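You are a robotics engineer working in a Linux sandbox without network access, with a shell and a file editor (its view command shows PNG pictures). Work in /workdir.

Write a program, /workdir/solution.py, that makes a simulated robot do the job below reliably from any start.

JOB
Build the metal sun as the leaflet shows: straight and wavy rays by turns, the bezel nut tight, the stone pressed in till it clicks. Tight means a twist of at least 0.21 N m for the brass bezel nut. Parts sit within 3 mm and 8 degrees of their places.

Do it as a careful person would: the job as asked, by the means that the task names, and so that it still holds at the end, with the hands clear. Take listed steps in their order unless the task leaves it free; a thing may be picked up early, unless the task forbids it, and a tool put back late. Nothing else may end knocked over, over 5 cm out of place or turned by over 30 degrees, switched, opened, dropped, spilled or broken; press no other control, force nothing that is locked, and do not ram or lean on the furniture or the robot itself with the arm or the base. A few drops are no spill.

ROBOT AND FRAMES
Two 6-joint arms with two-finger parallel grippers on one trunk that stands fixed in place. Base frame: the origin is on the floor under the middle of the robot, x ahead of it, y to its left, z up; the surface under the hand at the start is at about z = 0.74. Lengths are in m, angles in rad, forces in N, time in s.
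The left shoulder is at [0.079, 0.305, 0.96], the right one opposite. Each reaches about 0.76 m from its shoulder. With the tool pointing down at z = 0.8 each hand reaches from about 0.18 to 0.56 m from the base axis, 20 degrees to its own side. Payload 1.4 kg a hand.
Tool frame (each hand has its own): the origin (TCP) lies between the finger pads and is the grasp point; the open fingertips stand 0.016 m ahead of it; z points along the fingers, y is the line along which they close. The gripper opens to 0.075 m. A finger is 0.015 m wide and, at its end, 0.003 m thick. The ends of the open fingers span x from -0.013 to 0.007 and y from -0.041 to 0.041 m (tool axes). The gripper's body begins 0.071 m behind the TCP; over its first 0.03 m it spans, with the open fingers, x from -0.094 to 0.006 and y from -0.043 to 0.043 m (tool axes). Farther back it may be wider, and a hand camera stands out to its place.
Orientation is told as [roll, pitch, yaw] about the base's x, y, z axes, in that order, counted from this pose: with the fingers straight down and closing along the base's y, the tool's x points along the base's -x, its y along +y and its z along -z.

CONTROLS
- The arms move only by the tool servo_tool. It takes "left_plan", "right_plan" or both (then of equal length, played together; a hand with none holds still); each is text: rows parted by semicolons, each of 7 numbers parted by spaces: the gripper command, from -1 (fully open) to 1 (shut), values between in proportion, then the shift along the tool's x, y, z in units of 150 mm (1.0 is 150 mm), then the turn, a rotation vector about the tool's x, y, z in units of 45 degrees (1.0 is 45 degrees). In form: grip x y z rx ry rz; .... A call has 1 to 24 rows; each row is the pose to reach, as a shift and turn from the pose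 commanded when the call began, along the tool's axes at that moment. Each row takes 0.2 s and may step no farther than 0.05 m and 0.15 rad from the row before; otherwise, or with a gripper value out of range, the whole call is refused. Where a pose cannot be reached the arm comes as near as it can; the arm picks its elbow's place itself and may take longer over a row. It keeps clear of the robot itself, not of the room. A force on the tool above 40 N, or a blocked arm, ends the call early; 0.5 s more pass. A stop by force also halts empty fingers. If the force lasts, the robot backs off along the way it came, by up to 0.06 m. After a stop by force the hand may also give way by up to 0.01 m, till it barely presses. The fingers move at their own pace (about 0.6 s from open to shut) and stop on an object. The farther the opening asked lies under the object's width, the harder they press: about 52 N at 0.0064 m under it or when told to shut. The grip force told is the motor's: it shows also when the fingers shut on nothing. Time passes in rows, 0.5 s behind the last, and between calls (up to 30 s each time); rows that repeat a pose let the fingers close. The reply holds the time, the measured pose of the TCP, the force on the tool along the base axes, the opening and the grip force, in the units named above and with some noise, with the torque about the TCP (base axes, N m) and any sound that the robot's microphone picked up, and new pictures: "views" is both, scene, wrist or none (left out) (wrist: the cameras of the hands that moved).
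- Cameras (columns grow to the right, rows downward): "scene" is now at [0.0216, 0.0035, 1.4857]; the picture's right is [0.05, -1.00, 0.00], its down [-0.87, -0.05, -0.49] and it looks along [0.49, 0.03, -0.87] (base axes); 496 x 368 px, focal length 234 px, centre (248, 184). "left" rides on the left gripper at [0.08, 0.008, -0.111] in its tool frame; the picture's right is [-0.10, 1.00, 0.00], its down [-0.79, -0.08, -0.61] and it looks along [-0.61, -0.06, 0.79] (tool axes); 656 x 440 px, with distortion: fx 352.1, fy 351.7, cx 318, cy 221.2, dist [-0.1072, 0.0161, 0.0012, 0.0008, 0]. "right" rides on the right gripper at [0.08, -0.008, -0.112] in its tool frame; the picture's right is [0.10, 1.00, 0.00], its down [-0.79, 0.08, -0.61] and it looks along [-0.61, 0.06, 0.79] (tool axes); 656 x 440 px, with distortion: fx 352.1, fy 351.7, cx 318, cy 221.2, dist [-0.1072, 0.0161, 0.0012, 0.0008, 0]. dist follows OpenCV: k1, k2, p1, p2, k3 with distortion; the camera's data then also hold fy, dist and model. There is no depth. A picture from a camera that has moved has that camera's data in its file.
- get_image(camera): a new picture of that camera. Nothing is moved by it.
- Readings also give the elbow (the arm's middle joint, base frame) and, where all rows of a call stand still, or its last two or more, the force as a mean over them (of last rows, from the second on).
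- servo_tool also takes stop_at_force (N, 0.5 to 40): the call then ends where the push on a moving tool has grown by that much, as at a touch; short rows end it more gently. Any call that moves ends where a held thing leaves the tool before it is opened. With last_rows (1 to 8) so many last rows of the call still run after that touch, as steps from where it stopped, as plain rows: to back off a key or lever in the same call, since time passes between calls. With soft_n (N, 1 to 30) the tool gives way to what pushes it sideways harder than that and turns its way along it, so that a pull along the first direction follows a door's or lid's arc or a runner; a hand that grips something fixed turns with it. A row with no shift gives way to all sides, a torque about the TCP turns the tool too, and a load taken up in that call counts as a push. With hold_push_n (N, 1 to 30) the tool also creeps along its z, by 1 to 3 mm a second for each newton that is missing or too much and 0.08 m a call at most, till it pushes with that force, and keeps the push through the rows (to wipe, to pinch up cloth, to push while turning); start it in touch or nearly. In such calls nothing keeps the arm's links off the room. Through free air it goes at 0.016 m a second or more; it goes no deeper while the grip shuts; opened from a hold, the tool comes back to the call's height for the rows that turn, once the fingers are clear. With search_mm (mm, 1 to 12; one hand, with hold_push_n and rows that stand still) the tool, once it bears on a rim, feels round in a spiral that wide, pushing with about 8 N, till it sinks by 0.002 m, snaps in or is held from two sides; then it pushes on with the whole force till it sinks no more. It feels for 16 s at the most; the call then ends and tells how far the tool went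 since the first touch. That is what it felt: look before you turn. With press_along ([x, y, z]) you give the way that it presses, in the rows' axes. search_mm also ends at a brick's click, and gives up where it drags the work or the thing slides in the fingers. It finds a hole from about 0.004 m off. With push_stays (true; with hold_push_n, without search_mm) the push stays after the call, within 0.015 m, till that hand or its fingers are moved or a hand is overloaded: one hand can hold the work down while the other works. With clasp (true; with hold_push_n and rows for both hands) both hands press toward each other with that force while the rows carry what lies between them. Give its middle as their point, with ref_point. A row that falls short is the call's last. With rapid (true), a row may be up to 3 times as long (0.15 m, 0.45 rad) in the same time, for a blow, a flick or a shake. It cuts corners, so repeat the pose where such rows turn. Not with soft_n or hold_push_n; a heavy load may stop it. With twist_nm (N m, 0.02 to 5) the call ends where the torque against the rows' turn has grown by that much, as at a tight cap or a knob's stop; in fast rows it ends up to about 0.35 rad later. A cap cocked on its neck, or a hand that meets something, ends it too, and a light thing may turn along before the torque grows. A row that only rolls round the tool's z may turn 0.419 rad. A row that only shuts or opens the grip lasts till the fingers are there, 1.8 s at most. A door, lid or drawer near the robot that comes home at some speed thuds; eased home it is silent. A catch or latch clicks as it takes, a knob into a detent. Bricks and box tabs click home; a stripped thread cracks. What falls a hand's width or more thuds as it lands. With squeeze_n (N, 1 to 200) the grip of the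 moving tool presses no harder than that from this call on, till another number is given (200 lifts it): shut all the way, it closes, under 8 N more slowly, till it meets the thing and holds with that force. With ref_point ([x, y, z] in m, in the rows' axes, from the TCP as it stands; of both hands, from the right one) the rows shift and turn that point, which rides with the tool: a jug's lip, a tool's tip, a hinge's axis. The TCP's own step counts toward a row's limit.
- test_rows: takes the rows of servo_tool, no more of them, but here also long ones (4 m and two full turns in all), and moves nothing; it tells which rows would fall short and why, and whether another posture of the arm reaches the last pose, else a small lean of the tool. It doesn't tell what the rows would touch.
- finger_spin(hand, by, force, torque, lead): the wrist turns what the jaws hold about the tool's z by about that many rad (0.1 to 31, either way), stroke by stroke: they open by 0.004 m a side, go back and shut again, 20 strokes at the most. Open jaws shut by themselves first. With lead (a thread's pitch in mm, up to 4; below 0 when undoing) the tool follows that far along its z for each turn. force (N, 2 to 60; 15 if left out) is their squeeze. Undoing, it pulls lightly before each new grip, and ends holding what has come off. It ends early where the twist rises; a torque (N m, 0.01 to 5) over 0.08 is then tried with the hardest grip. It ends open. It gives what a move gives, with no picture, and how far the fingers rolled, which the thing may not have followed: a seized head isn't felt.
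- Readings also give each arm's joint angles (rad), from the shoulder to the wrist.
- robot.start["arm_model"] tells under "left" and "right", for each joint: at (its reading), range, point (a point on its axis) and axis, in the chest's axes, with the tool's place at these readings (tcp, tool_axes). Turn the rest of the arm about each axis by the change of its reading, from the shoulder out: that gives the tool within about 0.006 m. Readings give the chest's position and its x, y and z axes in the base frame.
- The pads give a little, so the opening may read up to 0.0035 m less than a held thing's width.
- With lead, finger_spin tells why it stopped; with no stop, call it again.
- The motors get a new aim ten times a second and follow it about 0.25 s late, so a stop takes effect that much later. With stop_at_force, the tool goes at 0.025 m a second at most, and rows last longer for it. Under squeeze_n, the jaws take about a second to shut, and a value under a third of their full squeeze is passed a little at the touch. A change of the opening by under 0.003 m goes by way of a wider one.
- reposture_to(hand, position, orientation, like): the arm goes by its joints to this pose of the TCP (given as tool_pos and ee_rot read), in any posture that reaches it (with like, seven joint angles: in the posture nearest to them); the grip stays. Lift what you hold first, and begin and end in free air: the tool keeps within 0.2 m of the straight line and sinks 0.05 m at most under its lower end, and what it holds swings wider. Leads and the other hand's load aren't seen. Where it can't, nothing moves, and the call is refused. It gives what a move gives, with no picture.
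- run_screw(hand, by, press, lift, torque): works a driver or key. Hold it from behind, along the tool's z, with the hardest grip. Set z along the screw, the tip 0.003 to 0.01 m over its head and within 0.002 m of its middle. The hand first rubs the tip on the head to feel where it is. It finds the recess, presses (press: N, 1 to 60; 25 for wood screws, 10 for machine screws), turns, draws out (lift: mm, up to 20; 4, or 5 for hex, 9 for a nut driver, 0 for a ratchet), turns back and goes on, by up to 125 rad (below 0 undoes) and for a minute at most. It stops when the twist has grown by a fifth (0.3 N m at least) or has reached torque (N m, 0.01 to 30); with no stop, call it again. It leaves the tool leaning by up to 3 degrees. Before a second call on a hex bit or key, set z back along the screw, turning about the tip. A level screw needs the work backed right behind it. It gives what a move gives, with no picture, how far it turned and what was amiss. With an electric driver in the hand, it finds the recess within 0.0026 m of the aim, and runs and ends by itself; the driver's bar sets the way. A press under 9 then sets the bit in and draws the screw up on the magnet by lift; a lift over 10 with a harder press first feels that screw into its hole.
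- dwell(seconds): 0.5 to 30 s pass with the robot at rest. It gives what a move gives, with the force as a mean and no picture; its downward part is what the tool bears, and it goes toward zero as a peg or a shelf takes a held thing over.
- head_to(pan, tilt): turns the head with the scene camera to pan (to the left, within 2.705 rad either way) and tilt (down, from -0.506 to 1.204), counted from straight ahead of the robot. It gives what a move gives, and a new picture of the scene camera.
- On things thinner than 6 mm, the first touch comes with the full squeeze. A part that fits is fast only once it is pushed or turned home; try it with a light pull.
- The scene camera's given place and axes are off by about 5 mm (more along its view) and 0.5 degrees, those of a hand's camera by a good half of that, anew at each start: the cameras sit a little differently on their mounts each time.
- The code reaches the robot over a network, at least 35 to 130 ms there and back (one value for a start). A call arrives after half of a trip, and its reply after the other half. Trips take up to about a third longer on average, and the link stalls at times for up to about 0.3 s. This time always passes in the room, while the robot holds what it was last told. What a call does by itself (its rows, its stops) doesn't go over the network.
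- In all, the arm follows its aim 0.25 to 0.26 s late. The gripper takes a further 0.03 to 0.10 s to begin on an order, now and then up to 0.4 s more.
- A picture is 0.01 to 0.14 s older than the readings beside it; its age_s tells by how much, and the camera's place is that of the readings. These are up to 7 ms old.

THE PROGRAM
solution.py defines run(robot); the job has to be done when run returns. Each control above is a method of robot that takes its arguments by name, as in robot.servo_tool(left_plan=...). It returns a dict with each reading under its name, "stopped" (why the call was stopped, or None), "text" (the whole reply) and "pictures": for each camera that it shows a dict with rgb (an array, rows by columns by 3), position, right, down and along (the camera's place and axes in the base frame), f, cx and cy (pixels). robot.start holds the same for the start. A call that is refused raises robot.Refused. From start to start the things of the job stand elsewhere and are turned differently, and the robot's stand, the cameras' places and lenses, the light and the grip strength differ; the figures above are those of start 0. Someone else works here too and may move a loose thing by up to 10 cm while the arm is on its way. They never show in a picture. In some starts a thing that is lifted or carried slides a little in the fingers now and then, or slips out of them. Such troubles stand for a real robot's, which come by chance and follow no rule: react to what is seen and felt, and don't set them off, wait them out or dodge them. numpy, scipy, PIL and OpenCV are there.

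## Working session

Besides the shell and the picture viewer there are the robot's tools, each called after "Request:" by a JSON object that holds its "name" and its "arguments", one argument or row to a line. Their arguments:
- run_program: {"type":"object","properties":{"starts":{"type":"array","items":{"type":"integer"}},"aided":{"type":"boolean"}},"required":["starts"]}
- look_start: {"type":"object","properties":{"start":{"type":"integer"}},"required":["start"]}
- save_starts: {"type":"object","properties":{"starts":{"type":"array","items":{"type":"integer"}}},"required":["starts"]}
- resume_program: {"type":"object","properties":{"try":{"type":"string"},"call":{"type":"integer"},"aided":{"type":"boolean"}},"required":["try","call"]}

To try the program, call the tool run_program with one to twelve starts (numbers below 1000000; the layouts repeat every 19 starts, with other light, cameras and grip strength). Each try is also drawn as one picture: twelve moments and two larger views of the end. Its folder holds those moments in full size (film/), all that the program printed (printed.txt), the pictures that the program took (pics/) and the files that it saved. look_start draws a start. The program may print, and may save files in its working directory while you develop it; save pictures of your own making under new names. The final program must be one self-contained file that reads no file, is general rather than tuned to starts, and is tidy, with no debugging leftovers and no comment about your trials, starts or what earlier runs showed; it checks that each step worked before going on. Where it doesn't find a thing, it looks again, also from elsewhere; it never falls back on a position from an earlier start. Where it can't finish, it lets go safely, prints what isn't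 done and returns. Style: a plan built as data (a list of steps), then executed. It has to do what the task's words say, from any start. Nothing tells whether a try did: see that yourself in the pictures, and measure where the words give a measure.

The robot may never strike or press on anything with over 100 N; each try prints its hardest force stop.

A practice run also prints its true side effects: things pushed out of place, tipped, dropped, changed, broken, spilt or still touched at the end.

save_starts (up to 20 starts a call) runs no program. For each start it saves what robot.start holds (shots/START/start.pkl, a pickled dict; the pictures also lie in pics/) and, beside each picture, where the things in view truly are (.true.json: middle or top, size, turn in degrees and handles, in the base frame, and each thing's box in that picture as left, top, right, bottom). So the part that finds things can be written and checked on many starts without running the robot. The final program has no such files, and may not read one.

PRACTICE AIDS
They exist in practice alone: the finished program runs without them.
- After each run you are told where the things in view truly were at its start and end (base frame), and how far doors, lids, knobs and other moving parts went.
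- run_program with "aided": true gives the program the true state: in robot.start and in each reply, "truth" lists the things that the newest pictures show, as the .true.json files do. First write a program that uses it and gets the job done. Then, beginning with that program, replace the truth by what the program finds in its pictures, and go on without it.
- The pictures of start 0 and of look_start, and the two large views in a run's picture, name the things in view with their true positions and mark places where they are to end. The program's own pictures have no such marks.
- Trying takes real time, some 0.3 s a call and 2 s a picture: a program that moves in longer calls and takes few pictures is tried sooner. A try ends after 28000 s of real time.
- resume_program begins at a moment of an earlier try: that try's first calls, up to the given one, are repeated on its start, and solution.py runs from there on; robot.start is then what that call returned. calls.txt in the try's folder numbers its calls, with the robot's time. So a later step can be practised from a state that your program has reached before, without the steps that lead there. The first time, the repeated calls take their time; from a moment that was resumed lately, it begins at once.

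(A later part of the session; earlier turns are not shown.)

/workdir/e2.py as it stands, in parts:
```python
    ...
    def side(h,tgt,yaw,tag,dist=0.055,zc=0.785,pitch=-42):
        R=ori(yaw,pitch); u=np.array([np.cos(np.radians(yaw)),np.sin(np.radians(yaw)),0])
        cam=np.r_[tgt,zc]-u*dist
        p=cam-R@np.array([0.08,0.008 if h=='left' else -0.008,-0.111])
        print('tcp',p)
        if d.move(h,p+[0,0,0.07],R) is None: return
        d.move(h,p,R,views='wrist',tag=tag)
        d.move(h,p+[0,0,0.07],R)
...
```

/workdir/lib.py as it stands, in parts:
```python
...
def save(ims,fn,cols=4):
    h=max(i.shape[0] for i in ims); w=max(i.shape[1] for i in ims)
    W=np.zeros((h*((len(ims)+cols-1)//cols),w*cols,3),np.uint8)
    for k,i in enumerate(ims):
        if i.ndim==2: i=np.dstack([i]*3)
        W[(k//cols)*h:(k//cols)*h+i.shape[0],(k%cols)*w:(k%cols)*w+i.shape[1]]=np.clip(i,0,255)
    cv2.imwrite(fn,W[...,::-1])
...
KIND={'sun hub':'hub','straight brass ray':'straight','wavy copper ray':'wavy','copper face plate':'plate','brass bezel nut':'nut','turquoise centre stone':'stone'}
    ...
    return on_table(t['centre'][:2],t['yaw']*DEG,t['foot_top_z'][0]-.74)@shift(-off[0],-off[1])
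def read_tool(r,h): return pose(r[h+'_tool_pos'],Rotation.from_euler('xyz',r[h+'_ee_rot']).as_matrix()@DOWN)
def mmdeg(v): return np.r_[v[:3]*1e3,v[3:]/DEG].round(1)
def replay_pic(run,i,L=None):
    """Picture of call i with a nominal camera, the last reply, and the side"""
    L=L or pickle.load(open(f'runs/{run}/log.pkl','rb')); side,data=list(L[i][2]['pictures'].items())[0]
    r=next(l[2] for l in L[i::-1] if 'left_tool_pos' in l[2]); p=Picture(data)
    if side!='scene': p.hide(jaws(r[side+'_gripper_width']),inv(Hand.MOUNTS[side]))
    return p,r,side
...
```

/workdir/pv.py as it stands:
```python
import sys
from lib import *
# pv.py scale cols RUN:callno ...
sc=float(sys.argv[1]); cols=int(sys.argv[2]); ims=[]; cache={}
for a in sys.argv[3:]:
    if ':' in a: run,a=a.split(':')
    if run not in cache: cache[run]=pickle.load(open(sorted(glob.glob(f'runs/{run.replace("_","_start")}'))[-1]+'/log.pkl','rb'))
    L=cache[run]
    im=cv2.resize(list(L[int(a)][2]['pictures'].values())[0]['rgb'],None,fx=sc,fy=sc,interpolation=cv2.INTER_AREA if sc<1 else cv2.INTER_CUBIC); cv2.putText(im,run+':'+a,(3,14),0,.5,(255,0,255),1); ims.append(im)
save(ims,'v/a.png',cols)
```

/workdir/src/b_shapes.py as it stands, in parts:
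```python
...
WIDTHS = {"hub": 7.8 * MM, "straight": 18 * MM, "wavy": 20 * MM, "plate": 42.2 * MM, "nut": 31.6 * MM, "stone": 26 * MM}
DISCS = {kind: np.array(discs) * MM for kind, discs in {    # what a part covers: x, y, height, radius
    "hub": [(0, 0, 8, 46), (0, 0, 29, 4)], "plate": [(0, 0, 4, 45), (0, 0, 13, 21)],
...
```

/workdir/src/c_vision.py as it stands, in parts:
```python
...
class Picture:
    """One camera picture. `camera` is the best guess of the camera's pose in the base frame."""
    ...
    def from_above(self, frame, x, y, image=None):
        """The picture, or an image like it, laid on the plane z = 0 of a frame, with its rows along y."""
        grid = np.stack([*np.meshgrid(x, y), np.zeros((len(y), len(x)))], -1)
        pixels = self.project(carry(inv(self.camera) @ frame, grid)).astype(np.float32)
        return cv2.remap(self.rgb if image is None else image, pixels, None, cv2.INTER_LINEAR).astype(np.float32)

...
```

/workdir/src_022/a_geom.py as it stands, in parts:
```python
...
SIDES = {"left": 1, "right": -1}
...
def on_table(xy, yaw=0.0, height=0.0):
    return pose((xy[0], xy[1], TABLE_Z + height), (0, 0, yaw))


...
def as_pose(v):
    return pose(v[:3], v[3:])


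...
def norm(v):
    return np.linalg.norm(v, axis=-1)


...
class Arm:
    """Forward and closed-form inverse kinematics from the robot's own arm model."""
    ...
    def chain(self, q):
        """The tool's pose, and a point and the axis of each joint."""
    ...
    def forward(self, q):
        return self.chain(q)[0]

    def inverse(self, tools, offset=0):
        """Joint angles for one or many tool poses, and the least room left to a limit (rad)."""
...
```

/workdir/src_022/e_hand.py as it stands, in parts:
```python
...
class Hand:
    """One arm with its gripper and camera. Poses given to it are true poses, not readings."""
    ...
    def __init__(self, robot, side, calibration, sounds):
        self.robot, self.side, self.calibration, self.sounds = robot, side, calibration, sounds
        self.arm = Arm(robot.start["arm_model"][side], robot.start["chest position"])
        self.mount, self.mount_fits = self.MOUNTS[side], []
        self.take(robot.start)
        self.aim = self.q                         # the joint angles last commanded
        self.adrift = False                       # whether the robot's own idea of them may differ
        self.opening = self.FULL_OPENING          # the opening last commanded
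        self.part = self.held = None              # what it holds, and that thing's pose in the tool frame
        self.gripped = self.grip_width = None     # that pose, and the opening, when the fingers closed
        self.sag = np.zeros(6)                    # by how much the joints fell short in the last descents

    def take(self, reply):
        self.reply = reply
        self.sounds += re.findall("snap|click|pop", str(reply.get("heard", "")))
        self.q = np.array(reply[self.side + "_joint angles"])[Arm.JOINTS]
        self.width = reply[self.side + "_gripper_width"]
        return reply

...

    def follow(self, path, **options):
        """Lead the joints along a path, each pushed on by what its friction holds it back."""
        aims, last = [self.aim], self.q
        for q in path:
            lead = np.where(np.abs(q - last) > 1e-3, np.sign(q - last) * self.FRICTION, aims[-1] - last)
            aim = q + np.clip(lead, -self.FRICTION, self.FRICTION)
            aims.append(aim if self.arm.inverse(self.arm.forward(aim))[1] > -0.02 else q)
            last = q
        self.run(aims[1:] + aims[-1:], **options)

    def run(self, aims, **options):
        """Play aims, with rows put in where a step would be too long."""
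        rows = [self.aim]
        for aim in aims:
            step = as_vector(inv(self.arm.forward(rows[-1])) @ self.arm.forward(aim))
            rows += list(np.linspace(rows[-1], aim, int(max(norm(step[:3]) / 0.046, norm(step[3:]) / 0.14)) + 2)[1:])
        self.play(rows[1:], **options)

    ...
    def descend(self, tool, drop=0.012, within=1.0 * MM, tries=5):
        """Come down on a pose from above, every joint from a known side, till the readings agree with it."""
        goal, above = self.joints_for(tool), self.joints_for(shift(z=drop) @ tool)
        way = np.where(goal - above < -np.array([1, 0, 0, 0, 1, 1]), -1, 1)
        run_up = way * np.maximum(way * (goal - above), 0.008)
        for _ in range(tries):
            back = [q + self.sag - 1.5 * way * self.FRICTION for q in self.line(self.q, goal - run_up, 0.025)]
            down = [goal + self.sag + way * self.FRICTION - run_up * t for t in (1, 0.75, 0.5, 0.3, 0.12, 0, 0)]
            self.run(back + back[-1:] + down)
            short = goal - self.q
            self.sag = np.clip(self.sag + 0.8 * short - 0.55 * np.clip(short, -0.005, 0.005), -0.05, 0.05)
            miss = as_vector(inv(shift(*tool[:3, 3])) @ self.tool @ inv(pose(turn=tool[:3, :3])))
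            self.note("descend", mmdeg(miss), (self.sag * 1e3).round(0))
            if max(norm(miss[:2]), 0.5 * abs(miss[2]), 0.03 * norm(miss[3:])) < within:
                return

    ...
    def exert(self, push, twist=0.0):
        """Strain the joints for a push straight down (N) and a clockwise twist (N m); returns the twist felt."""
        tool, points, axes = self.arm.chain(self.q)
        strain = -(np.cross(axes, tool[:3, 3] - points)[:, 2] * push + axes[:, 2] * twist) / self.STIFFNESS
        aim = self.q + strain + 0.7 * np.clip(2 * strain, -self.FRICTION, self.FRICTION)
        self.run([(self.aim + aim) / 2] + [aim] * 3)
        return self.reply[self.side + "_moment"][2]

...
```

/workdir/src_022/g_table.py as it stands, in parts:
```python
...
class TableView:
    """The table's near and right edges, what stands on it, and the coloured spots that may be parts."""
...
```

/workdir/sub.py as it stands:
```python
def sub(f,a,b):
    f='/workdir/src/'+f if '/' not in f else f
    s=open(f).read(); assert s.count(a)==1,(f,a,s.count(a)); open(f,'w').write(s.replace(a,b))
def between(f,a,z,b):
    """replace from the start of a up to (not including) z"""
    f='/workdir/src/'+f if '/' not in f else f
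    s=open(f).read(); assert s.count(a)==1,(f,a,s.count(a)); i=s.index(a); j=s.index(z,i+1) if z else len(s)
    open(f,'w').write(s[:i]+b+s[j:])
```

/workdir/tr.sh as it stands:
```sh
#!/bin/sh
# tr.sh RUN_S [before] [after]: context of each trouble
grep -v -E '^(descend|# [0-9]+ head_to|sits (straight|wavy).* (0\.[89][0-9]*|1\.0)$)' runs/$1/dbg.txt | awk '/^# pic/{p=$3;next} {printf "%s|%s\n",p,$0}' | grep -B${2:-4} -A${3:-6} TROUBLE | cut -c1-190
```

```bash
cd /workdir && cat > tc.py <<'E'
import sys
from lib import *
# tc.py RUN a b [name] : readings and truths over calls
L=pickle.load(open(f'runs/{sys.argv[1]}/log.pkl','rb')); name=sys.argv[4] if len(sys.argv)>4 else None; rows=len(sys.argv)>5
arms={s:Arm(L[0][2]['arm_model'][s],L[0][2]['chest position']) for s in SIDES}; last=L[0][2]
for i in range(int(sys.argv[2]),int(sys.argv[3])+1):
    n,k,r=L[i]; side=next((s for s in SIDES if s+'_plan' in k),None); txt=''
    if side:
        txt='%s rows %d pos %s q %s F %s w %.4f %s'%(side[0],k[side+'_plan'].count(';')+1,r[side+'_tool_pos'],np.array(r[side+'_joint angles'])[Arm.JOINTS].round(2),r[side+'_force'],r[side+'_gripper_width'],(r['stopped'] or '')[:60])
    print(i,n,txt,[(t['centre'],t['yaw'],t['tilt']) for t in r.get('truth',[]) if KIND.get(t['name'])==name] if name and 'pictures' in r and r['pictures'] else '')
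    if side and rows:
        A=read_tool(next(l[2] for l in L[i-1::-1] if 'left_tool_pos' in l[2]),side)
        print('     ',' '.join(str(((A@as_pose(np.array(x.split(),float)[1:]*([.15]*3+[np.pi/4]*3)))[:3,3]*1e3).round().astype(int)).replace(' ',',').replace(',,',',') for x in k[side+'_plan'].split(';')))
E
./py tc.py 022_start0 566 576 hub r
```

```text
566 get_image  [([0.398, -0.071, 0.754], 57.0, 0)]
567 servo_tool r rows 9 pos [0.3361, 0.1573, 0.7638] q [ 1.11  1.2   0.83  1.06  1.57 -1.74] F [1.3, 2.3, 7.3] w 0.0597  
      [343,158,788] [343,158,788] [340,153,766] [340,154,763] [339,154,760] [339,154,758] [338,154,756] [338,154,755] [338,154,755]
568 servo_tool r rows 9 pos [0.3329, 0.1573, 0.7635] q [ 1.11  1.19  0.83  1.07  1.55 -1.73] F [-1.0, -3.0, 3.7] w 0.0601  
      [339,162,798] [339,162,798] [336,158,776] [335,158,773] [335,158,770] [334,159,767] [334,159,765] [333,159,764] [333,159,764]
569 servo_tool r rows 9 pos [0.3326, 0.1597, 0.7636] q [ 1.11  1.19  0.83  1.06  1.56 -1.74] F [1.2, 2.6, 6.1] w 0.0597  
      [338,162,798] [338,162,798] [335,158,776] [334,158,773] [333,158,770] [333,159,767] [332,159,765] [332,159,764] [332,159,764]
570 servo_tool r rows 3 pos [0.333, 0.1603, 0.7635] q [ 1.11  1.19  0.83  1.06  1.56 -1.74] F [0.8, 0.2, 4.5] w 0.0433  
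      [333,160,764] [333,160,764] [333,160,764]
571 servo_tool r rows 4 pos [0.3337, 0.1582, 0.7651] q [ 1.11  1.19  0.83  1.07  1.56 -1.74] F [0.3, -1.2, -2.0] w 0.0433  
      [337,162,783] [337,162,787] [337,162,791] [337,162,791]
572 servo_tool r rows 12 pos [0.3949, -0.0489, 0.7891] q [ 0.71  0.72  1.62  0.72  1.5  -1.25] F [1.5, 4.6, -4.2] w 0.0433  
      [335,156,769] [335,156,782] [335,155,796] [347,127,792] [354,99,792] [362,71,792] [369,43,792] [377,16,792] [384,-12,792] [392,-40,792] [399,-67,792] [399,-67,792]
573 get_image  [([0.406, -0.1, 0.755], 58.0, 0)]
574 servo_tool r rows 3 pos [0.3948, -0.0491, 0.7894] q [ 0.71  0.71  1.62  0.72  1.5  -1.25] F [1.9, 4.8, -2.0] w 0.0433  
      [395,-49,789] [395,-49,789] [395,-49,789]
575 servo_tool r rows 4 pos [0.395, -0.0485, 0.7899] q [ 0.71  0.71  1.62  0.72  1.49 -1.25] F [-0.9, 0.2, -4.2] w 0.0433  
      [396,-37,784] [396,-37,788] [396,-38,792] [396,-38,792]
576 servo_tool r rows 24 pos [0.3442, 0.1119, 0.768] q [0.88 1.13 0.94 1.04 1.57 1.3 ] F [-0.2, -2.2, -2.0] w 0.0433  
      [387,-40,767] [384,-33,767] [382,-26,767] [380,-19,767] [377,-12,767] [375,-5,767] [373,,2,767] [370,,9,766] [368,16,766] [366,22,766] [363,29,766] [361,36,766] [359,43,766] [356,50,766] [354,57,766] [352,64,766] [350,71,766] [347,78,766] [345,85,766] [343,92,766] [340,99,765] [338,106,765] [336,113,765] [334,120,765]
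```

```bash
cd /workdir && cat >> lib.py <<'E'
def commands(L):
    """per servo call: (index, side, arm, aims of rows (joint angles), q before, q after, reply, kwargs)"""
    arms={s:Arm(L[0][2]['arm_model'][s],L[0][2]['chest position']) for s in SIDES}
    Q={s:np.array(L[0][2][s+'_joint angles'])[Arm.JOINTS] for s in SIDES}; A={s:arms[s].forward(Q[s]) for s in SIDES}
    for i,(n,k,r) in enumerate(L):
        for s in SIDES:
            if s+'_plan' in k:
                T=np.array([A[s]@as_pose(np.array(x.split(),float)[1:]*([.15]*3+[np.pi/4]*3)) for x in k[s+'_plan'].split(';')])
                q=np.array(r[s+'_joint angles'])[Arm.JOINTS]; yield i,s,arms[s],arms[s].inverse(T)[0],Q[s],q,r,k
                Q[s]=q; A[s]=arms[s].forward(q) if r['stopped'] else T[-1]
def light(run):
    """the log without pictures (cached)"""
    import os
    f=f'runs/{run}/light.pkl'
    if not os.path.exists(f):
        L=pickle.load(open(f'runs/{run}/log.pkl','rb')); pickle.dump([(n,k,{a:b for a,b in r.items() if a!='pictures'}) for n,k,r in L],open(f,'wb'))
    return pickle.load(open(f,'rb'))
E
cat > /tmp/t.py <<'E'
from lib import *
from collections import defaultdict
D=defaultdict(list)
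for f in sorted(glob.glob('runs/022*/log.pkl')):
    L=light(f.split('/')[1])
    for i,s,arm,aims,q0,q,r,k in commands(L):
        w=r[s+'_gripper_width']; shut=k[s+'_plan'].startswith('1.0')
        kind='none' if not shut or w<.003 else 'hub' if w<.009 else 'ray' if w<.021 else 'stone' if w<.027 else 'nut' if w<.033 else 'plate'
        if len(aims)>=8 and norm(arm.forward(q)[:3,3]-arm.forward(q0)[:3,3])>.05 and np.allclose(aims[-1],aims[-2]) and not r['stopped']:
            T,P,Ax=arm.chain(q); lever=np.cross(Ax,T[:3,3]-P)[:,2]; way=np.sign(aims[-2]-aims[-4])*(np.abs(aims[-2]-aims[-4])>.02)
            D[kind].append(np.r_[aims[-1]-q,lever,way,(arm.forward(aims[-1]-way*Hand.FRICTION)-T)[2,3]])
for kind,d in D.items():
    d=np.array(d); print(kind,len(d),'z short mm',np.percentile(d[:,-1]*1e3,[0,10,50,90,100]).round(1))
    for j in 1,2,3:
        k=d[:,12+j]!=0; X=np.c_[d[k,6+j],d[k,12+j]]; c=np.linalg.lstsq(X,d[k,j],rcond=None)[0]; print('    joint',j,k.sum(),'N',(c[0]*Hand.STIFFNESS[j]).round(2),'friction',c[1].round(4),'res',(d[k,j]-X@c).std().round(4))
E
./py /tmp/t.py
```

```text
none 890 z short mm [-17.7  -3.6   0.3   4.2  15.5]
    joint 1 822 N 0.22 friction 0.0132 res 0.0091
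    joint 2 818 N -0.07 friction 0.0081 res 0.0143
    joint 3 754 N 0.33 friction 0.0092 res 0.0108
ray 121 z short mm [-8.5 -0.6  1.9  4.7 13.7]
    joint 1 113 N 0.82 friction 0.014 res 0.0081
    joint 2 114 N 1.71 friction 0.0093 res 0.0121
    joint 3 119 N 1.67 friction 0.0072 res 0.0072
plate 20 z short mm [ 4.3  6.2 10.9 13.8 15.4]
    joint 1 20 N 3.88 friction 0.0194 res 0.0097
    joint 2 19 N 2.94 friction 0.0119 res 0.0123
    joint 3 18 N 10.7 friction 0.0059 res 0.0203
nut 11 z short mm [-2.8 -1.4  1.9  6.7  8.2]
    joint 1 8 N 1.61 friction 0.0192 res 0.0104
    joint 2 9 N 1.34 friction 0.0149 res 0.0121
    joint 3 8 N -5.46 friction 0.014 res 0.009
stone 15 z short mm [-3.6 -0.7  2.7 10.3 16.5]
    joint 1 11 N 1.02 friction 0.0138 res 0.0086
    joint 2 13 N 2.41 friction 0.013 res 0.0073
    joint 3 12 N -1.85 friction 0.015 res 0.0056
hub 4 z short mm [ 2.4  4.1  8.2  9.6 10.2]
    joint 1 4 N 1.88 friction 0.0075 res 0.0033
    joint 2 1 N -0.06 friction 0.0036 res 0.0
    joint 3 3 N 4.57 friction 0.0228 res 0.0049
```

```bash
cd /workdir && cat > /tmp/ed.py <<'E'
from sub import *
sub('b_shapes.py','''DISCS = {kind''','''WEIGHTS = {"hub": 3.0, "plate": 3.5, "straight": 0.8, "wavy": 0.8, "nut": 0.7, "stone": 0.3}    # N
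DISCS = {kind''')
between('e_hand.py','''    def follow(self, path, **options):''','''    def run(self''','''    def strain(self, q, push, twist=0.0):
        """How far the aim has to lie beyond q for a push straight down (N) and a clockwise twist (N m)."""
        tool, points, axes = self.arm.chain(q)
        return -(np.cross(axes, tool[:3, 3] - points)[:, 2] * push + axes[:, 2] * twist) / self.STIFFNESS

    def bearing_load(self, q):
        return q + self.strain(q, -WEIGHTS[self.part.kind] if self.part else 0)

    def follow(self, path, **options):
        """Lead the joints along a path, each pushed on by what its friction holds it back."""
        aims, lead = [], np.clip(self.aim - self.bearing_load(self.q), -self.FRICTION, self.FRICTION)
        for last, q in zip([self.q] + path, path):
            lead = np.where(np.abs(q - last) > 1e-3, np.sign(q - last) * self.FRICTION, lead)
            aim = self.bearing_load(q) + lead
            aims.append(aim if self.arm.inverse(self.arm.forward(aim))[1] > -0.02 else q)
        self.run(aims + aims[-1:], **options)

''')
sub('e_hand.py','''            self.run(back + back[-1:] + down)
''','''            self.run([self.bearing_load(q) for q in back + back[-1:] + down])
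''')
sub('e_hand.py','''        tool, points, axes = self.arm.chain(self.q)
        strain = -(np.cross(axes, tool[:3, 3] - points)[:, 2] * push + axes[:, 2] * twist) / self.STIFFNESS
''','''        strain = self.strain(self.q, push, twist)
''')
E
./py /tmp/ed.py; for s in 5 6 9 11 15 0 3 8 13 14 17 18; do grep -E '^(take|descend)' runs/022_start$s/dbg.txt | awk -v s=$s '/^descend/{d=$0} /^take/{e=($3=="straight"?0.0173:$3=="wavy"?0.0192:$3=="plate"?0.0428:$3=="nut"?0.0305:$3=="stone"?0.0246:0.007); if ($7<e-0.0008||$7>e+0.0008) print s,$0,d}'; done; cat runs/022_start*/dbg.txt | grep -c '^take'
```

```text
5 take l wavy 24 0.4 0.02 0.0173 descend [ 0.6  0.2  0.3 -0.1 -0.2 -0.2] [ 1.  1. -7.  3.  1.  1.]
6 take l straight 12 0.4 0.018 0.0 descend [ 0.7 -1.5  2.1 -0.5  0.1 -0.2] [ -1.   0. -19.  13.   2.  -0.]
0 take l wavy 0 0.4 0.02 0.0175 descend [-1.7  1.2 -1.   0.2  0.3  0.1] [  1.  -0. -11.  10.  -8.   5.]
0 take l wavy 0 0.4 0.02 0.0183 descend [-0.4  1.4 -1.9  0.3 -0.1 -0.2] [  1.  -2.  -8.   8. -11.   3.]
0 take l wavy 24 0.0 0.02 0.0172 descend [ 0.9  0.5  1.   0.1 -0.4 -0.1] [  0.   3. -14.  10.  -2.   8.]
8 take l straight 0 0.0 0.0104 0.0097 descend [-0.3 -1.8  0.7  0.2  0.1 -0.2] [-3. -6. 12. -3. -1.  1.]
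8 take l straight 44 0.3 0.0194 0.0182 descend [ 0.7 -0.9 -0.7 -0.1 -0.3  0.2] [-5. -4.  2.  9. -2. -1.]
8 take r straight -38 0.0 0.0194 0.0 descend [ 4.6 -2.7  3.5 -0.1 -0.7 -0.3] [ 23.   8.  19. -15. -20.  21.]
8 take r straight 44 0.3 0.0194 0.0185 descend [-0.7 -3.6 -2.8 -0.8  0.1 -0. ] [  7.  -2. -27.  12. -40.   4.]
274
```

```bash
cd /workdir && sh tr.sh 022_start15 6 8; echo; sh tr.sh 022_start6 5 6 | head -14;  echo; sh tr.sh 022_start3 6 8 | head -36
```

```text
162|MISS [ 0.6  0.6  8.9  0.3 -0.   0.4]
166|held straight [-1.7  0.2 -0.3  0.   0.1 -0.2] 0.87 298 305
166|sun [ 0.3 -0.2  0.1 -0.  -0.  -0.1] 0.92 2020
166|MISS [ 0.1 -0.1  9.  -0.1  0.1  0.2]
166|SUNK 0 0 9.0 9.2 [-2.5, 0.9, 8.3]
166|# 168 servo_tool stopped in row 2 (left hand): the force on the tool passed its limit at 40 N (the readings are from after the stop); the commanded pose is now the measured one {}
166|TROUBLE the left arm was stopped in row 2 (left hand): the force on the tool passed its limit at 40 N (the readings are from after the stop); the commanded pose is now the measured one
166|===== put a straight ray into pocket 9 168
166|survey 10 [ 7.8 -9. ] []
172|measure r straight [583.6 -95.7 740.    0.   -0.  -86.6] 0.97
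172|rake r straight [ 605. -102.  755.] [ 550. -121.  755.] 19.999999999999993
178|measure r straight [ 540.8 -112.1  740.4    0.1   -0.1  -85.9] 0.98
180|measure r straight [ 541.3 -112.1  740.1    0.     0.   -85.2] 0.9
180|take r straight 0 0.0 0.018 0.0173
190|measure r straight [398.8  17.1 741.1  -0.    0.  140.2] 0.86
--
301|sun [-1.3  0.2 -0.3 -0.1 -0.   0. ] 0.97 3959
301|===== put a wavy ray into pocket 8 301
301|survey 6 [ 6.9 -8.3] []
306|measure r wavy [521.4 -54.1 740.2  -0.    0.1 122.4] 0.82
306|take r wavy 0 0.0 0.02 0.0192
306|# 312 servo_tool stopped in row 6 (right hand): the held thing left the tool; the commanded pose is now the measured one {}
306|TROUBLE the wavy ray has slipped out of the fingers
306|===== put a wavy ray into pocket 8 312
306|survey 6 [ 5.1 -9.5] ['wavy']
323|astray? wavy 379 0.91 [490. -31. 741.] 1 | 375 0.90 [488. -30. 740.] 0 | 44 0.43 [488. -31. 751.] 176 | 40 0.36 [490. -28. 751.] 79
323|ADOPT wavy [490.3 -30.7 740.8   0.3  -1.9 124.2] 2  
326|measure l wavy [487.8 -28.3 740.4  -0.1  -0.  124.3] 0.98
326|take l wavy 12 0.4 0.02 0.019
333|held wavy [-0.2 -0.9  0.2 -0.1 -0.   0.9] 0.92 414 424
333|sun [ 3.4 -2.2 -0.9 -0.   0.5 -0. ] 0.98 2314

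149|sun [ 1.5  2.4 -0.4 -0.2 -0.2 -0.4] 0.99 2620
149|===== put a straight ray into pocket 7 149
149|survey 11 [-8.8 -6. ] []
154|measure l straight [ 400.2 -128.1  742.1   -0.     0.    91.9] 0.98
154|take l straight 12 0.4 0.018 0.0
154|TROUBLE the fingers didn't close on the straight ray
154|===== put a straight ray into pocket 7 158
154|survey 10 [-9.6 -6.7] ['straight']
167|astray? straight 435 0.96 [ 405. -130.  740.] 0 | 434 0.96 [ 405. -129.  740.] 0 | 292 0.84 [ 405. -129.  748.] 176 | 292 0.84 [ 405. -129.  748.] 177
167|ADOPT straight [ 404.9 -130.   740.5   -0.3   -0.8   93.4] 1  
170|measure l straight [ 401.  -125.9  739.1    0.1    0.1   93.3] 0.95
170|take l straight 24 0.4 0.018 0.0174
--
663|sits stone [ 0.6 -0.4  3.   0.3  0.6 -0. ] 0.99

157|survey 11 [-4.9  4.8] []
162|measure l straight [563.1   8.1 740.6  -0.1  -0.  135.1] 0.88
162|take l straight 24 0.4 0.018 0.0169
167|held straight [ 1.6 -0.1 -0.3 -0.  -0.  -0.1] 0.81 253 269
167|sun [-1.7 -1.3 -1.2 -0.2  0.1  0.2] 0.93 920
167|MISS [ 0.8  2.1 15.1  0.   0.  -0.2]
167|TROUBLE the straight ray has slipped out of the fingers
167|===== put a straight ray into pocket 7 169
167|# 170 servo_tool stopped in row 1 (left hand): the held thing left the tool; the commanded pose is now the measured one {}
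167|TROUBLE the left arm was stopped in row 1 (left hand): the held thing left the tool; the commanded pose is now the measured one
167|===== put a straight ray into pocket 7 170
167|survey 10 [-5.   5.5] ['straight']
179|astray? straight 343 0.78 [408. 219. 739.] 0 | 343 0.78 [407. 219. 739.] 0 | 236 0.70 [408. 219. 747.] 179 | 236 0.70 [408. 219. 747.] 179
179|ADOPT straight [407.7 218.8 739.1   0.2   0.2  96.2] 0  built
179|===== put a straight ray into pocket 9 179
179|survey 10 [-5.   5.4] []
183|measure l straight [ 612.3  372.   739.7    0.     0.1 -155.2] 0.83
183|take l straight 24 0.4 0.018 0.0171
--
588|sits stone [-0.  -0.3  2.9  0.2  0.5  0. ] 0.95
588|sits wavy [ 0.7 -0.1  0.1  0.1 -0.2  0.3] 0.78
590|sun [ 1.2 -1.  -0.6 -0.2 -0.2 -0.2] 0.9 3645
590|sits plate [ 0.  -0.   1.1  0.3  0.7 -0. ] 0.61
590|sits nut [ 0.   0.   0.   0.4 -0.1 -0. ] 0.92
590|sits stone [-0.4 -0.2  2.4  0.5 -0.5  0. ] 0.98
590|TROUBLE not seated: stone
590|===== set the stone on the bezel 590
590|survey 2 [-8.5  5.3] ['stone']
597|astray? stone 22 0.46 [411. 154. 761.] 144 | 21 0.39 [411. 154. 762.] 144 | 20 0.39 [411. 154. 762.] 145 | 19 0.38 [413. 149. 754.] 35
601|astray? stone 14 0.37 [412. 159. 765.] 144 | 14 0.37 [413. 159. 765.] 144 | 12 0.36 [413. 162. 770.] 160 | 7 0.24 [423. 170. 765.] 143
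605|astray? stone 23 0.46 [411. 160. 771.] 163 | 17 0.38 [410. 155. 762.] 143 | 16 0.36 [413. 150. 754.] 36 | 15 0.35 [408. 156. 765.] 143
605|TROUBLE not found lying ready: stone
605|===== set the stone on the bezel 605
605|survey 2 [-8.5  5.3] ['stone']
612|astray? stone 31 0.50 [411. 152. 760.] 142 | 28 0.46 [411. 152. 760.] 143 | 25 0.43 [411. 152. 759.] 143 | 20 0.41 [414. 148. 753.] 36
616|astray? stone 19 0.50 [397. 207. 759.] 61 | 11 0.31 [422. 171. 766.] 147 | 8 0.28 [423. 171. 766.] 146 | 6 0.27 [421. 174. 766.] 145
```

```bash
cd /workdir && ./py tc.py 022_start15 163 171; ./py - <<'E'
from lib import *
L=light('022_start15'); print(L[168][1]); print(L[168][2]['text'][:900])
E
echo; ./py tc.py 022_start6 153 159;  ./py tc.py 022_start0 489 495; ./py pv.py 0.8 3 022_6:154 022_0:490 022_15:166
```

```text
163 servo_tool l rows 9 pos [0.3215, 0.4129, 0.7662] q [-0.57  0.38  2.34  0.44  1.54  1.9 ] F [0.4, 0.8, 0.3] w 0.0175  
164 servo_tool l rows 9 pos [0.3217, 0.4144, 0.7659] q [-0.58  0.39  2.34  0.44  1.54  1.89] F [0.4, 1.1, 0.0] w 0.0175  
165 servo_tool l rows 9 pos [0.3216, 0.4138, 0.7667] q [-0.58  0.38  2.34  0.44  1.53  1.9 ] F [0.4, -0.1, 0.1] w 0.0175  
166 get_image  
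167 servo_tool l rows 9 pos [0.3213, 0.4137, 0.7574] q [-0.58  0.41  2.35  0.41  1.54  1.9 ] F [-2.5, 0.9, 8.3] w 0.0175  
168 servo_tool l rows 3 pos [0.3214, 0.4143, 0.757] q [-0.58  0.42  2.35  0.4   1.54  1.9 ] F [-0.3, -0.1, 0.9] w 0.0284 stopped in row 2 (left hand): the force on the tool passed i 
169 servo_tool l rows 23 pos [0.1687, 0.4236, 0.9525] q [-0.88 -0.21  2.13  1.25  1.54 -0.  ] F [0.6, -1.3, -1.4] w 0.0286  
170 head_to  
171 servo_tool r rows 15 pos [0.5358, -0.1389, 0.8167] q [0.32 1.12 0.75 1.12 1.54 0.  ] F [4.0, 0.9, 1.2] w 0.0750  
{'left_plan': '0.240000 0.000000 0.000000 0.000000 0.000000 0.000000 0.000000; 0.240000 0.000000 0.000000 0.000000 0.000000 0.000000 0.000000; 0.240000 0.000000 0.000000 0.000000 0.000000 0.000000 0.000000'}
clock: 364.9
left_tool_pos: [0.3214, 0.4143, 0.757]
left_ee_rot: [0.034, 0.025, 2.475]
left_force: [-0.3, -0.1, 0.9]
left_mean force: [-1.54, 1.51, 8.64]
left_moment: [-0.02, 0.01, -0.05]
left_gripper_width: 0.0284
left_gripper_force: 0.0
left_joint angles: [-0.579, 0.417, 0.0, 2.346, 0.405, 1.536, 1.895]
left_elbow: [0.1661, 0.3689, 1.2009]
right_tool_pos: [0.1684, -0.4255, 0.9512]
right_ee_rot: [0.019, 0.04, -0.88]
right_force: [-0.6, -0.8, 0.4]
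right_mean force: [-0.32, -0.33, 0.2]
right_moment: [-0.02, 0.01, 0.0]
right_gripper_width: 0.075
right_gripper_force: 0.1
right_joint angles: [-0.878, -0.194, 0.0, 2.122, 1.255, 1.552, 0.002]
right_elbow: [0.0401, -0.276, 1.2189]
left joints allow a turn about the tool's z of: [4.189, 0.0]
chest position: [0.0001, 0.0001, 0.9599]
chest axes: [[1.0, 0.0, 0.0], [0.0, 1.0, 0.0], [0.0, 0.0, 1.0]]
head pan, tilt: [0.002, 1.051]
stops so far: 1, the

153 servo_tool l rows 21 pos [0.3932, -0.1199, 0.7832] q [ 0.89  1.23  0.66  1.04  1.4  -0.63] F [-5.8, 6.5, -0.3] w 0.0360  
154 get_image  
155 servo_tool l rows 9 pos [0.3985, -0.1283, 0.765] q [ 0.9   1.28  0.63  1.    1.4  -0.65] F [1.2, -0.8, 0.6] w 0.0360  
156 servo_tool l rows 9 pos [0.3979, -0.1278, 0.7651] q [ 0.9   1.28  0.63  1.    1.4  -0.65] F [-1.8, 2.5, -0.5] w 0.0360  
157 servo_tool l rows 9 pos [0.401, -0.1293, 0.771] q [ 0.89  1.28  0.61  1.01  1.39 -0.66] F [-2.6, 3.9, 1.4] w 0.0360  
158 servo_tool l rows 3 pos [0.4021, -0.1311, 0.7737] q [ 0.9   1.28  0.59  1.02  1.4  -0.65] F [3.1, -2.5, 3.1] w 0.0000  
159 servo_tool l rows 3 pos [0.4023, -0.1313, 0.7739] q [ 0.9   1.28  0.59  1.01  1.4  -0.65] F [-4.0, 3.6, 0.4] w 0.0109  
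489 servo_tool l rows 17 pos [0.5732, 0.1104, 0.7919] q [0.38 1.05 1.01 0.7  1.75 0.45] F [-0.6, 0.4, 0.9] w 0.0382  
490 get_image  
491 servo_tool l rows 9 pos [0.5714, 0.1079, 0.7602] q [0.38 1.09 1.05 0.61 1.74 0.44] F [0.3, -0.8, 0.2] w 0.0382  
492 servo_tool l rows 9 pos [0.5729, 0.1053, 0.7622] q [0.38 1.09 1.04 0.61 1.74 0.45] F [0.3, 0.6, 2.0] w 0.0382  
493 servo_tool l rows 3 pos [0.5724, 0.1059, 0.7611] q [0.38 1.1  1.04 0.62 1.75 0.45] F [-1.3, 1.4, 2.3] w 0.0172  
494 servo_tool l rows 4 pos [0.5686, 0.107, 0.7631] q [0.38 1.09 1.05 0.63 1.75 0.45] F [1.7, -0.5, -1.7] w 0.0172  
495 servo_tool l rows 14 pos [0.4645, 0.1257, 0.7729] q [0.43 0.68 1.78 0.28 1.69 0.28] F [-1.7, 0.5, 0.2] w 0.0000 stopped in row 9 (left hand): the held thing left the tool;  
```

View /workdir/v/a.png

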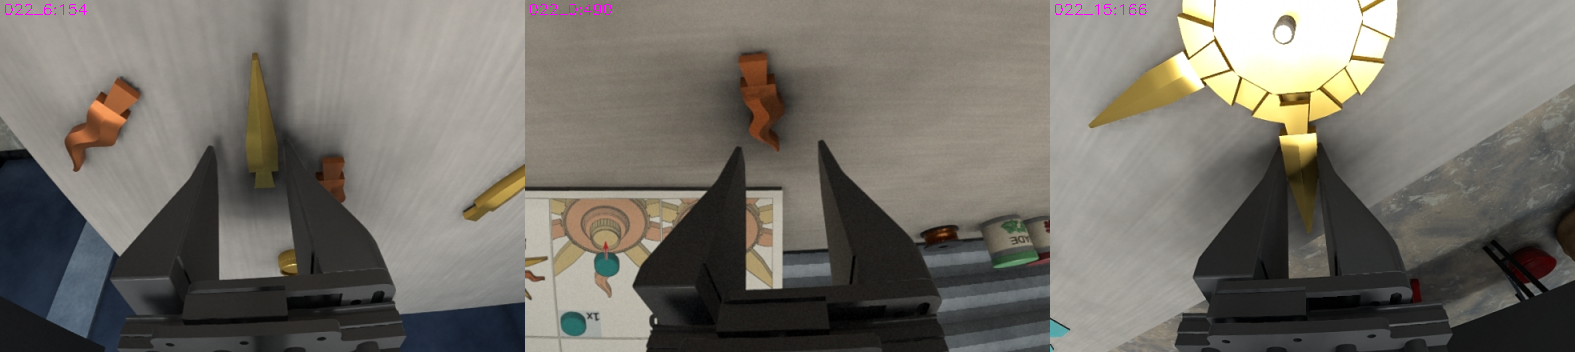

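```bash
cd /workdir && grep -v -E '^(descend|# [0-9]+ head_to|sits (straight|wavy).* (0\.[89][0-9]*|1\.0)$)' runs/022_start8/dbg.txt | awk '/^# pic/{p=$3;next} {printf "%s|%s\n",p,$0}' | awk '/pocket 9/{f=1} /pocket 2 /{f=0} f' | cut -c1-150 | grep -v -E 'astray\? [a-z]* [0-9][0-9]? 0' | head -120
```

```text
243|===== put a straight ray into pocket 9 243
243|survey 9 [-6.8 -2.9] ['wavy']
254|astray? wavy 200 0.64 [ 308. -106.  740.] 0 | 156 0.56 [ 309. -108.  738.] 1 | 37 0.36 [ 294. -147.  747.] 177 | 35 0.33 [ 288. -149.  745.] 89
254|ADOPT wavy [ 308.2 -105.5  740.    -0.9   -0.2 -107.6] 1  
257|measure l straight [573.9  54.2 739.   -0.    0.1 -31.3] 0.99
257|take l straight 24 0.0 0.018 0.0173
265|measure l straight [ 446.2   19.   741.7   -0.1   -0.  -119.8] 0.87
268|measure l straight [ 446.1   17.9  739.2   -0.    -0.  -119.9] 0.98
268|take l straight 0 0.4 0.018 0.0173
268|# 272 servo_tool stopped in row 8 (left hand): the held thing left the tool; the commanded pose is now the measured one {}
268|TROUBLE the straight ray has slipped out of the fingers
268|===== put a straight ray into pocket 9 272
268|survey 9 [-7.9 -1. ] ['straight', 'wavy']
281|astray? straight 
281|astray? wavy 
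285|astray? wavy 595 0.98 [ 308. -107.  740.] 1 | 593 0.97 [ 310. -105.  740.] 0 | 57 0.40 [ 311. -108.  747.] 69 | 34 0.36 [ 294. -145.  748.] 164
285|ADOPT wavy [ 307.9 -107.1  740.3    1.2    0.4 -108.7] 1  
290|astray? straight 353 0.97 [383.  39. 752.] 90 | 201 0.75 [390.  39. 752.] 89 | 147 0.62 [383.  32. 750.] 89 | 136 0.60 [381.  44. 754.] 90
290|ADOPT straight [383.   38.6 751.9 -66.5  69.7 -57.9] 91 astray 
295|measure astray straight [383.9  38.6 751.8 -66.6  69.5 -57.7] 0.02
295|TROUBLE the straight ray isn't where it should be
295|===== put a straight ray into pocket 9 295
295|survey 9 [-7.7 -1.1] ['straight', 'wavy']
302|astray? straight 
302|astray? wavy 
306|astray? wavy 588 0.96 [ 308. -108.  740.] 1 | 587 0.96 [ 310. -105.  740.] 1 | 48 0.37 [ 311. -109.  747.] 69 | 40 0.37 [ 295. -146.  748.] 178
306|ADOPT wavy [ 307.9 -107.5  740.2    1.1    0.4 -108.7] 1  
311|astray? straight 345 0.97 [382.  39. 752.] 90 | 342 0.97 [383.  39. 752.] 90 | 209 0.79 [390.  39. 752.] 89 | 148 0.62 [391.  40. 748.] 95
311|ADOPT straight [382.3  38.7 751.9 -66.2  69.4 -58.2] 90 astray 
313|measure astray straight [383.5  39.8 751.4 -66.4  69.5 -57.6] 0.94
313|take l straight 0 0.0 0.0104 0.0097
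313|put away straight 45 [423.3  16.7 775.3 -13.8  45.1 -56.7]
313|survey 8 [-7.7 -1.2] ['straight', 'wavy']
329|astray? straight 
329|astray? wavy 
333|astray? wavy 594 0.97 [ 308. -107.  740.] 0 | 591 0.97 [ 310. -106.  740.] 0 | 52 0.36 [ 311. -109.  747.] 69 | 38 0.36 [316. -94. 749.] 170
333|ADOPT wavy [ 308.  -107.   740.     0.9    0.4 -108.7] 1  
337|astray? straight 309 0.91 [430.  37. 753.] 162 | 229 0.74 [433.  38. 745.] 17 | 128 0.58 [429.  36. 756.] 172 | 85 0.51 [428.  37. 762.] 171
337|ADOPT straight [ 429.9   37.3  753.2 -121.1  111.5  -14.6] 162 astray 
341|measure astray straight [ 430.9   37.4  753.2 -121.2  111.3  -14.6] 0.06
341|TROUBLE the straight ray isn't where it should be
341|===== put a straight ray into pocket 9 341
341|survey 8 [-7.6 -1. ] ['straight', 'wavy']
348|astray? straight 
348|astray? wavy 
352|astray? wavy 594 0.97 [ 308. -107.  740.] 1 | 594 0.97 [ 310. -105.  740.] 0 | 54 0.37 [ 311. -108.  747.] 69 | 42 0.38 [ 295. -146.  748.] 177
352|ADOPT wavy [ 308.4 -106.7  740.2    1.2    0.4 -108.6] 1  
357|astray? straight 329 0.95 [456.  32. 751.] 163 | 327 0.96 [455.  33. 751.] 163 | 177 0.70 [455.  32. 753.] 177 | 132 0.58 [456.  32. 744.] 2
357|ADOPT straight [ 455.9   32.4  750.6 -121.1  114.3  -14.1] 164 astray 
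359|measure astray straight [ 455.6   33.   750.4 -121.2  114.9  -14.3] 0.98
359|take l straight 44 0.3 0.0194 0.0182
359|put away straight 74 [ 386.2  -22.6  804.4   69.    61.7 -115.8]
359|# 365 servo_tool stopped in row 11 (left hand): the held thing left the tool; the commanded pose is now the measured one {}
359|TROUBLE the straight ray has slipped out of the fingers
359|===== put a straight ray into pocket 9 365
359|survey 8 [-7.3 -3.6] ['straight', 'wavy']
374|astray? straight 252 0.77 [455. -25. 757.] 175 | 244 0.73 [454. -23. 755.] 177 | 244 0.73 [454. -23. 755.] 177 | 191 0.64 [454. -25. 759.] 173
374|ADOPT straight [ 455.4  -24.7  756.8 -141.9  104.3    4.6] 175 astray 
378|astray? wavy 597 0.97 [ 308. -107.  741.] 1 | 597 0.97 [ 309. -105.  741.] 0 | 52 0.40 [ 311. -109.  747.] 69 | 40 0.38 [ 287. -149.  746.] 90
378|ADOPT wavy [ 307.8 -107.3  740.5    1.2    0.5 -108.6] 1  
382|measure astray straight [ 459.2  -24.   757.5 -142.5  103.5    4.7] 0.15
382|TROUBLE the straight ray isn't where it should be
382|===== put a straight ray into pocket 9 382
382|survey 8 [-7.2 -3.4] ['straight', 'wavy']
390|astray? straight 323 0.93 [455. -21. 750.] 162 | 233 0.73 [458. -20. 742.] 17 | 50 0.38 [450. -22. 754.] 9 | 48 0.40 [459. -19. 749.] 69
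390|ADOPT straight [ 455.4  -20.9  750.  -131.2   98.7  -13.1] 162 astray 
394|astray? wavy 578 0.98 [ 307. -107.  740.] 0 | 576 0.98 [ 309. -106.  740.] 0 | 50 0.39 [ 310. -109.  747.] 70 | 38 0.36 [315. -94. 750.] 169
394|ADOPT wavy [ 307.5 -107.1  740.2    1.1    0.4 -108.6] 1  
396|measure astray straight [ 454.9  -21.8  749.7 -130.1   99.4  -13.3] 0.9
396|take r straight -38 0.0 0.0194 0.0
396|TROUBLE the fingers didn't close on the straight ray
396|===== put a straight ray into pocket 9 400
396|survey 8 [-7.3 -3.4] ['straight', 'wavy']
409|astray? straight 105 0.54 [441. -21. 764.] 170 | 102 0.53 [441. -21. 763.] 171 | 98 0.50 [509. -88. 740.] 1 | 93 0.50 [508. -88. 740.] 1
409|astray? wavy 471 0.97 [509. -87. 740.] 0 | 469 0.97 [508. -88. 740.] 0 | 35 0.36 [495.  61. 749.] 178 | 31 0.35 [510. -91. 750.] 73
409|ADOPT wavy [509.2 -87.5 739.8   0.5  -0.5 -68.4] 1  
409|astray? straight 105 0.54 [441. -21. 764.] 170 | 102 0.53 [441. -21. 763.] 171 | 88 0.44 [440. -20. 756.] 9 | 70 0.47 [450. -18. 749.] 68
417|astray? straight 251 0.76 [446. -20. 756.] 178 | 204 0.63 [444. -22. 761.] 174 | 203 0.62 [446. -20. 758.] 177 | 202 0.63 [445. -22. 759.] 175
417|ADOPT straight [ 446.1  -19.6  756.5 -151.6   94.6    0. ] 179 astray 
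419|measure astray straight [ 446.6  -18.2  755.6 -149.3   97.4    0. ] 0.24
419|TROUBLE the straight ray isn't where it should be
419|===== put a straight ray into pocket 9 419
419|survey 9 [-7.9 -1.1] ['straight']
433|astray? straight 310 0.89 [444. -27. 753.] 159 | 256 0.77 [447. -26. 745.] 18 | 250 0.74 [443. -30. 759.] 175 | 244 0.67 [444. -28. 758.] 177
433|ADOPT straight [ 443.9  -26.5  752.7 -137.5   83.1  -13. ] 159 astray 
436|measure astray straight [ 444.6  -21.5  752.3 -140.3   85.6   -9.7] 0.93
436|survey 9 [-7.7 -1.2] []
441|measure astray straight [ 440.7  -22.6  751.3 -141.4   85.8   -9.8] 0.99
441|take r straight 44 0.3 0.0194 0.0185
441|put away straight 72 [404.5  -0.2 804.  -77.   25.6  85. ]
441|survey 9 [-7.8 -1.1] ['straight']
456|astray? straight 
460|astray? straight 158 0.72 [366. -21. 740.] 1 | 104 0.56 [367. -20. 742.] 1 | 96 0.66 [366. -21. 748.] 174 | 85 0.64 [366. -21. 748.] 176
460|ADOPT straight [366.3 -21.1 739.9   1.1  -1.  -14.9] 2  
463|measure l straight [395.7 -24.7 740.2  -0.    0.  -16. ] 0.99
466|measure r straight [383.8 -27.1 739.8   0.   -0.1 -16.6] 0.99
466|take r straight 12 0.0 0.018 0.017
476|measure r straight [413.5 -34.6 740.7   0.   -0.   58.9] 0.95
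480|measure l straight [411.7 -33.3 740.1   0.    0.   59.2] 0.98
480|take l straight 0 0.4 0.018 0.017
486|held straight [ 0.  -0.1 -0.   0.  -0.  -0. ] 0.94 415 416
486|sun [-2.8 -0.2  0.3 -0.1  0.3 -0.4] 0.98 1319
486|MISS [-0.9  2.3 19.3 -0.5  0.5  0.1]
489|held straight [ 0.  -0.1  0.1 -0.   0.  -0. ] 0.92 398 400
489|sun [ 1.7  0.2 -0.1  0.   0.  -0.3] 0.98 1203
489|MISS [-0.7 -1.3 10.4 -0.2 -0.2  0.1]
492|held straight [ 0.  -0.2  0.1  0.   0.   0. ] 0.92 402 403
492|sun [ 0.5  0.  -0.2  0.  -0.1 -0. ] 0.99 1216
492|MISS [-0.2 -0.8  8.8 -0.  -0.2  0. ]
495|held straight [-0.  -0.2  0.1  0.   0.   0. ] 0.93 408 409
495|sun [-0.   0.4  0.3  0.1  0.1 -0.1] 0.98 1204
495|MISS [-0.2 -0.1  9.2 -0.3  0.1 -0.1]
495|SUNK 0 0 9.2 9.6 [-0.1, 2.1, 4.7]
500|sun [-0.5 -1.5 -0.2 -0.4 -0.1  0.3] 0.98 3086
502|sun [ 1.1  1.3 -0.1  0.2 -0.2 -0.3] 0.98 3145
```

```bash
cd /workdir && ./py - <<'E'
from lib import *
L=pickle.load(open('runs/022_start8/log.pkl','rb'))
i=[i for i,l in enumerate(L) if l[0]=='head_to' and i>243][0]
p=Picture(L[i][2]['pictures']['scene']); v=TableView(p,np.array([-.0068,-.0029])); print(v.near,v.right)
im=p.from_above(on_table(-np.array([-.0068,-.0029])),v.X,v.Y).copy()
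for s in v.spots:
    print(s.xy,len(s.points),s.kinds)
a=im.copy()
for s in v.spots:
    for x,y in s.points: a[int(round((y-v.Y[0])/v.CELL)),int(round((x-v.X[0])/v.CELL))]=(255,0,255)
a[v.room==0]*=.6
save([cv2.resize(np.rot90(x[100:440])[:, ::-1].copy(),None,fx=2.4,fy=2.4) for x in (im,a)],'v/a.png',2)
for c in 460,463,466,476,480: print(c,[(t['centre'],t['yaw']) for t in L[c][2]['truth'] if 'straight' in t['name'] and abs(t['centre'][1])<.08])
E
```

```text
0.30900000000000016 -0.3959999999999997
[ 0.45  -0.289] 128 ['stone']
[ 0.537 -0.126] 240 ['wavy', 'straight', 'nut', 'plate', 'hub']
[ 0.343 -0.087] 340 ['straight', 'wavy', 'nut', 'hub', 'plate']
[0.595 0.036] 242 ['straight', 'wavy', 'nut', 'hub', 'plate']
[0.524 0.055] 229 ['wavy', 'straight', 'nut', 'plate', 'hub']
[0.462 0.218] 1664 ['hub', 'plate', 'nut', 'straight', 'wavy']
[0.693 0.443] 855 ['plate', 'hub', 'wavy', 'nut', 'straight']
[0.401 0.458] 225 ['wavy', 'straight', 'nut', 'plate', 'hub']
[0.456 0.562] 231 ['wavy', 'straight', 'nut', 'plate', 'hub']
460 [([0.41, -0.036, 0.745], -17.0)]
463 [([0.41, -0.036, 0.745], -17.0)]
466 [([0.41, -0.036, 0.745], -17.0)]
476 [([0.426, -0.01, 0.745], 59.0)]
480 [([0.426, -0.01, 0.745], 59.0)]
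```

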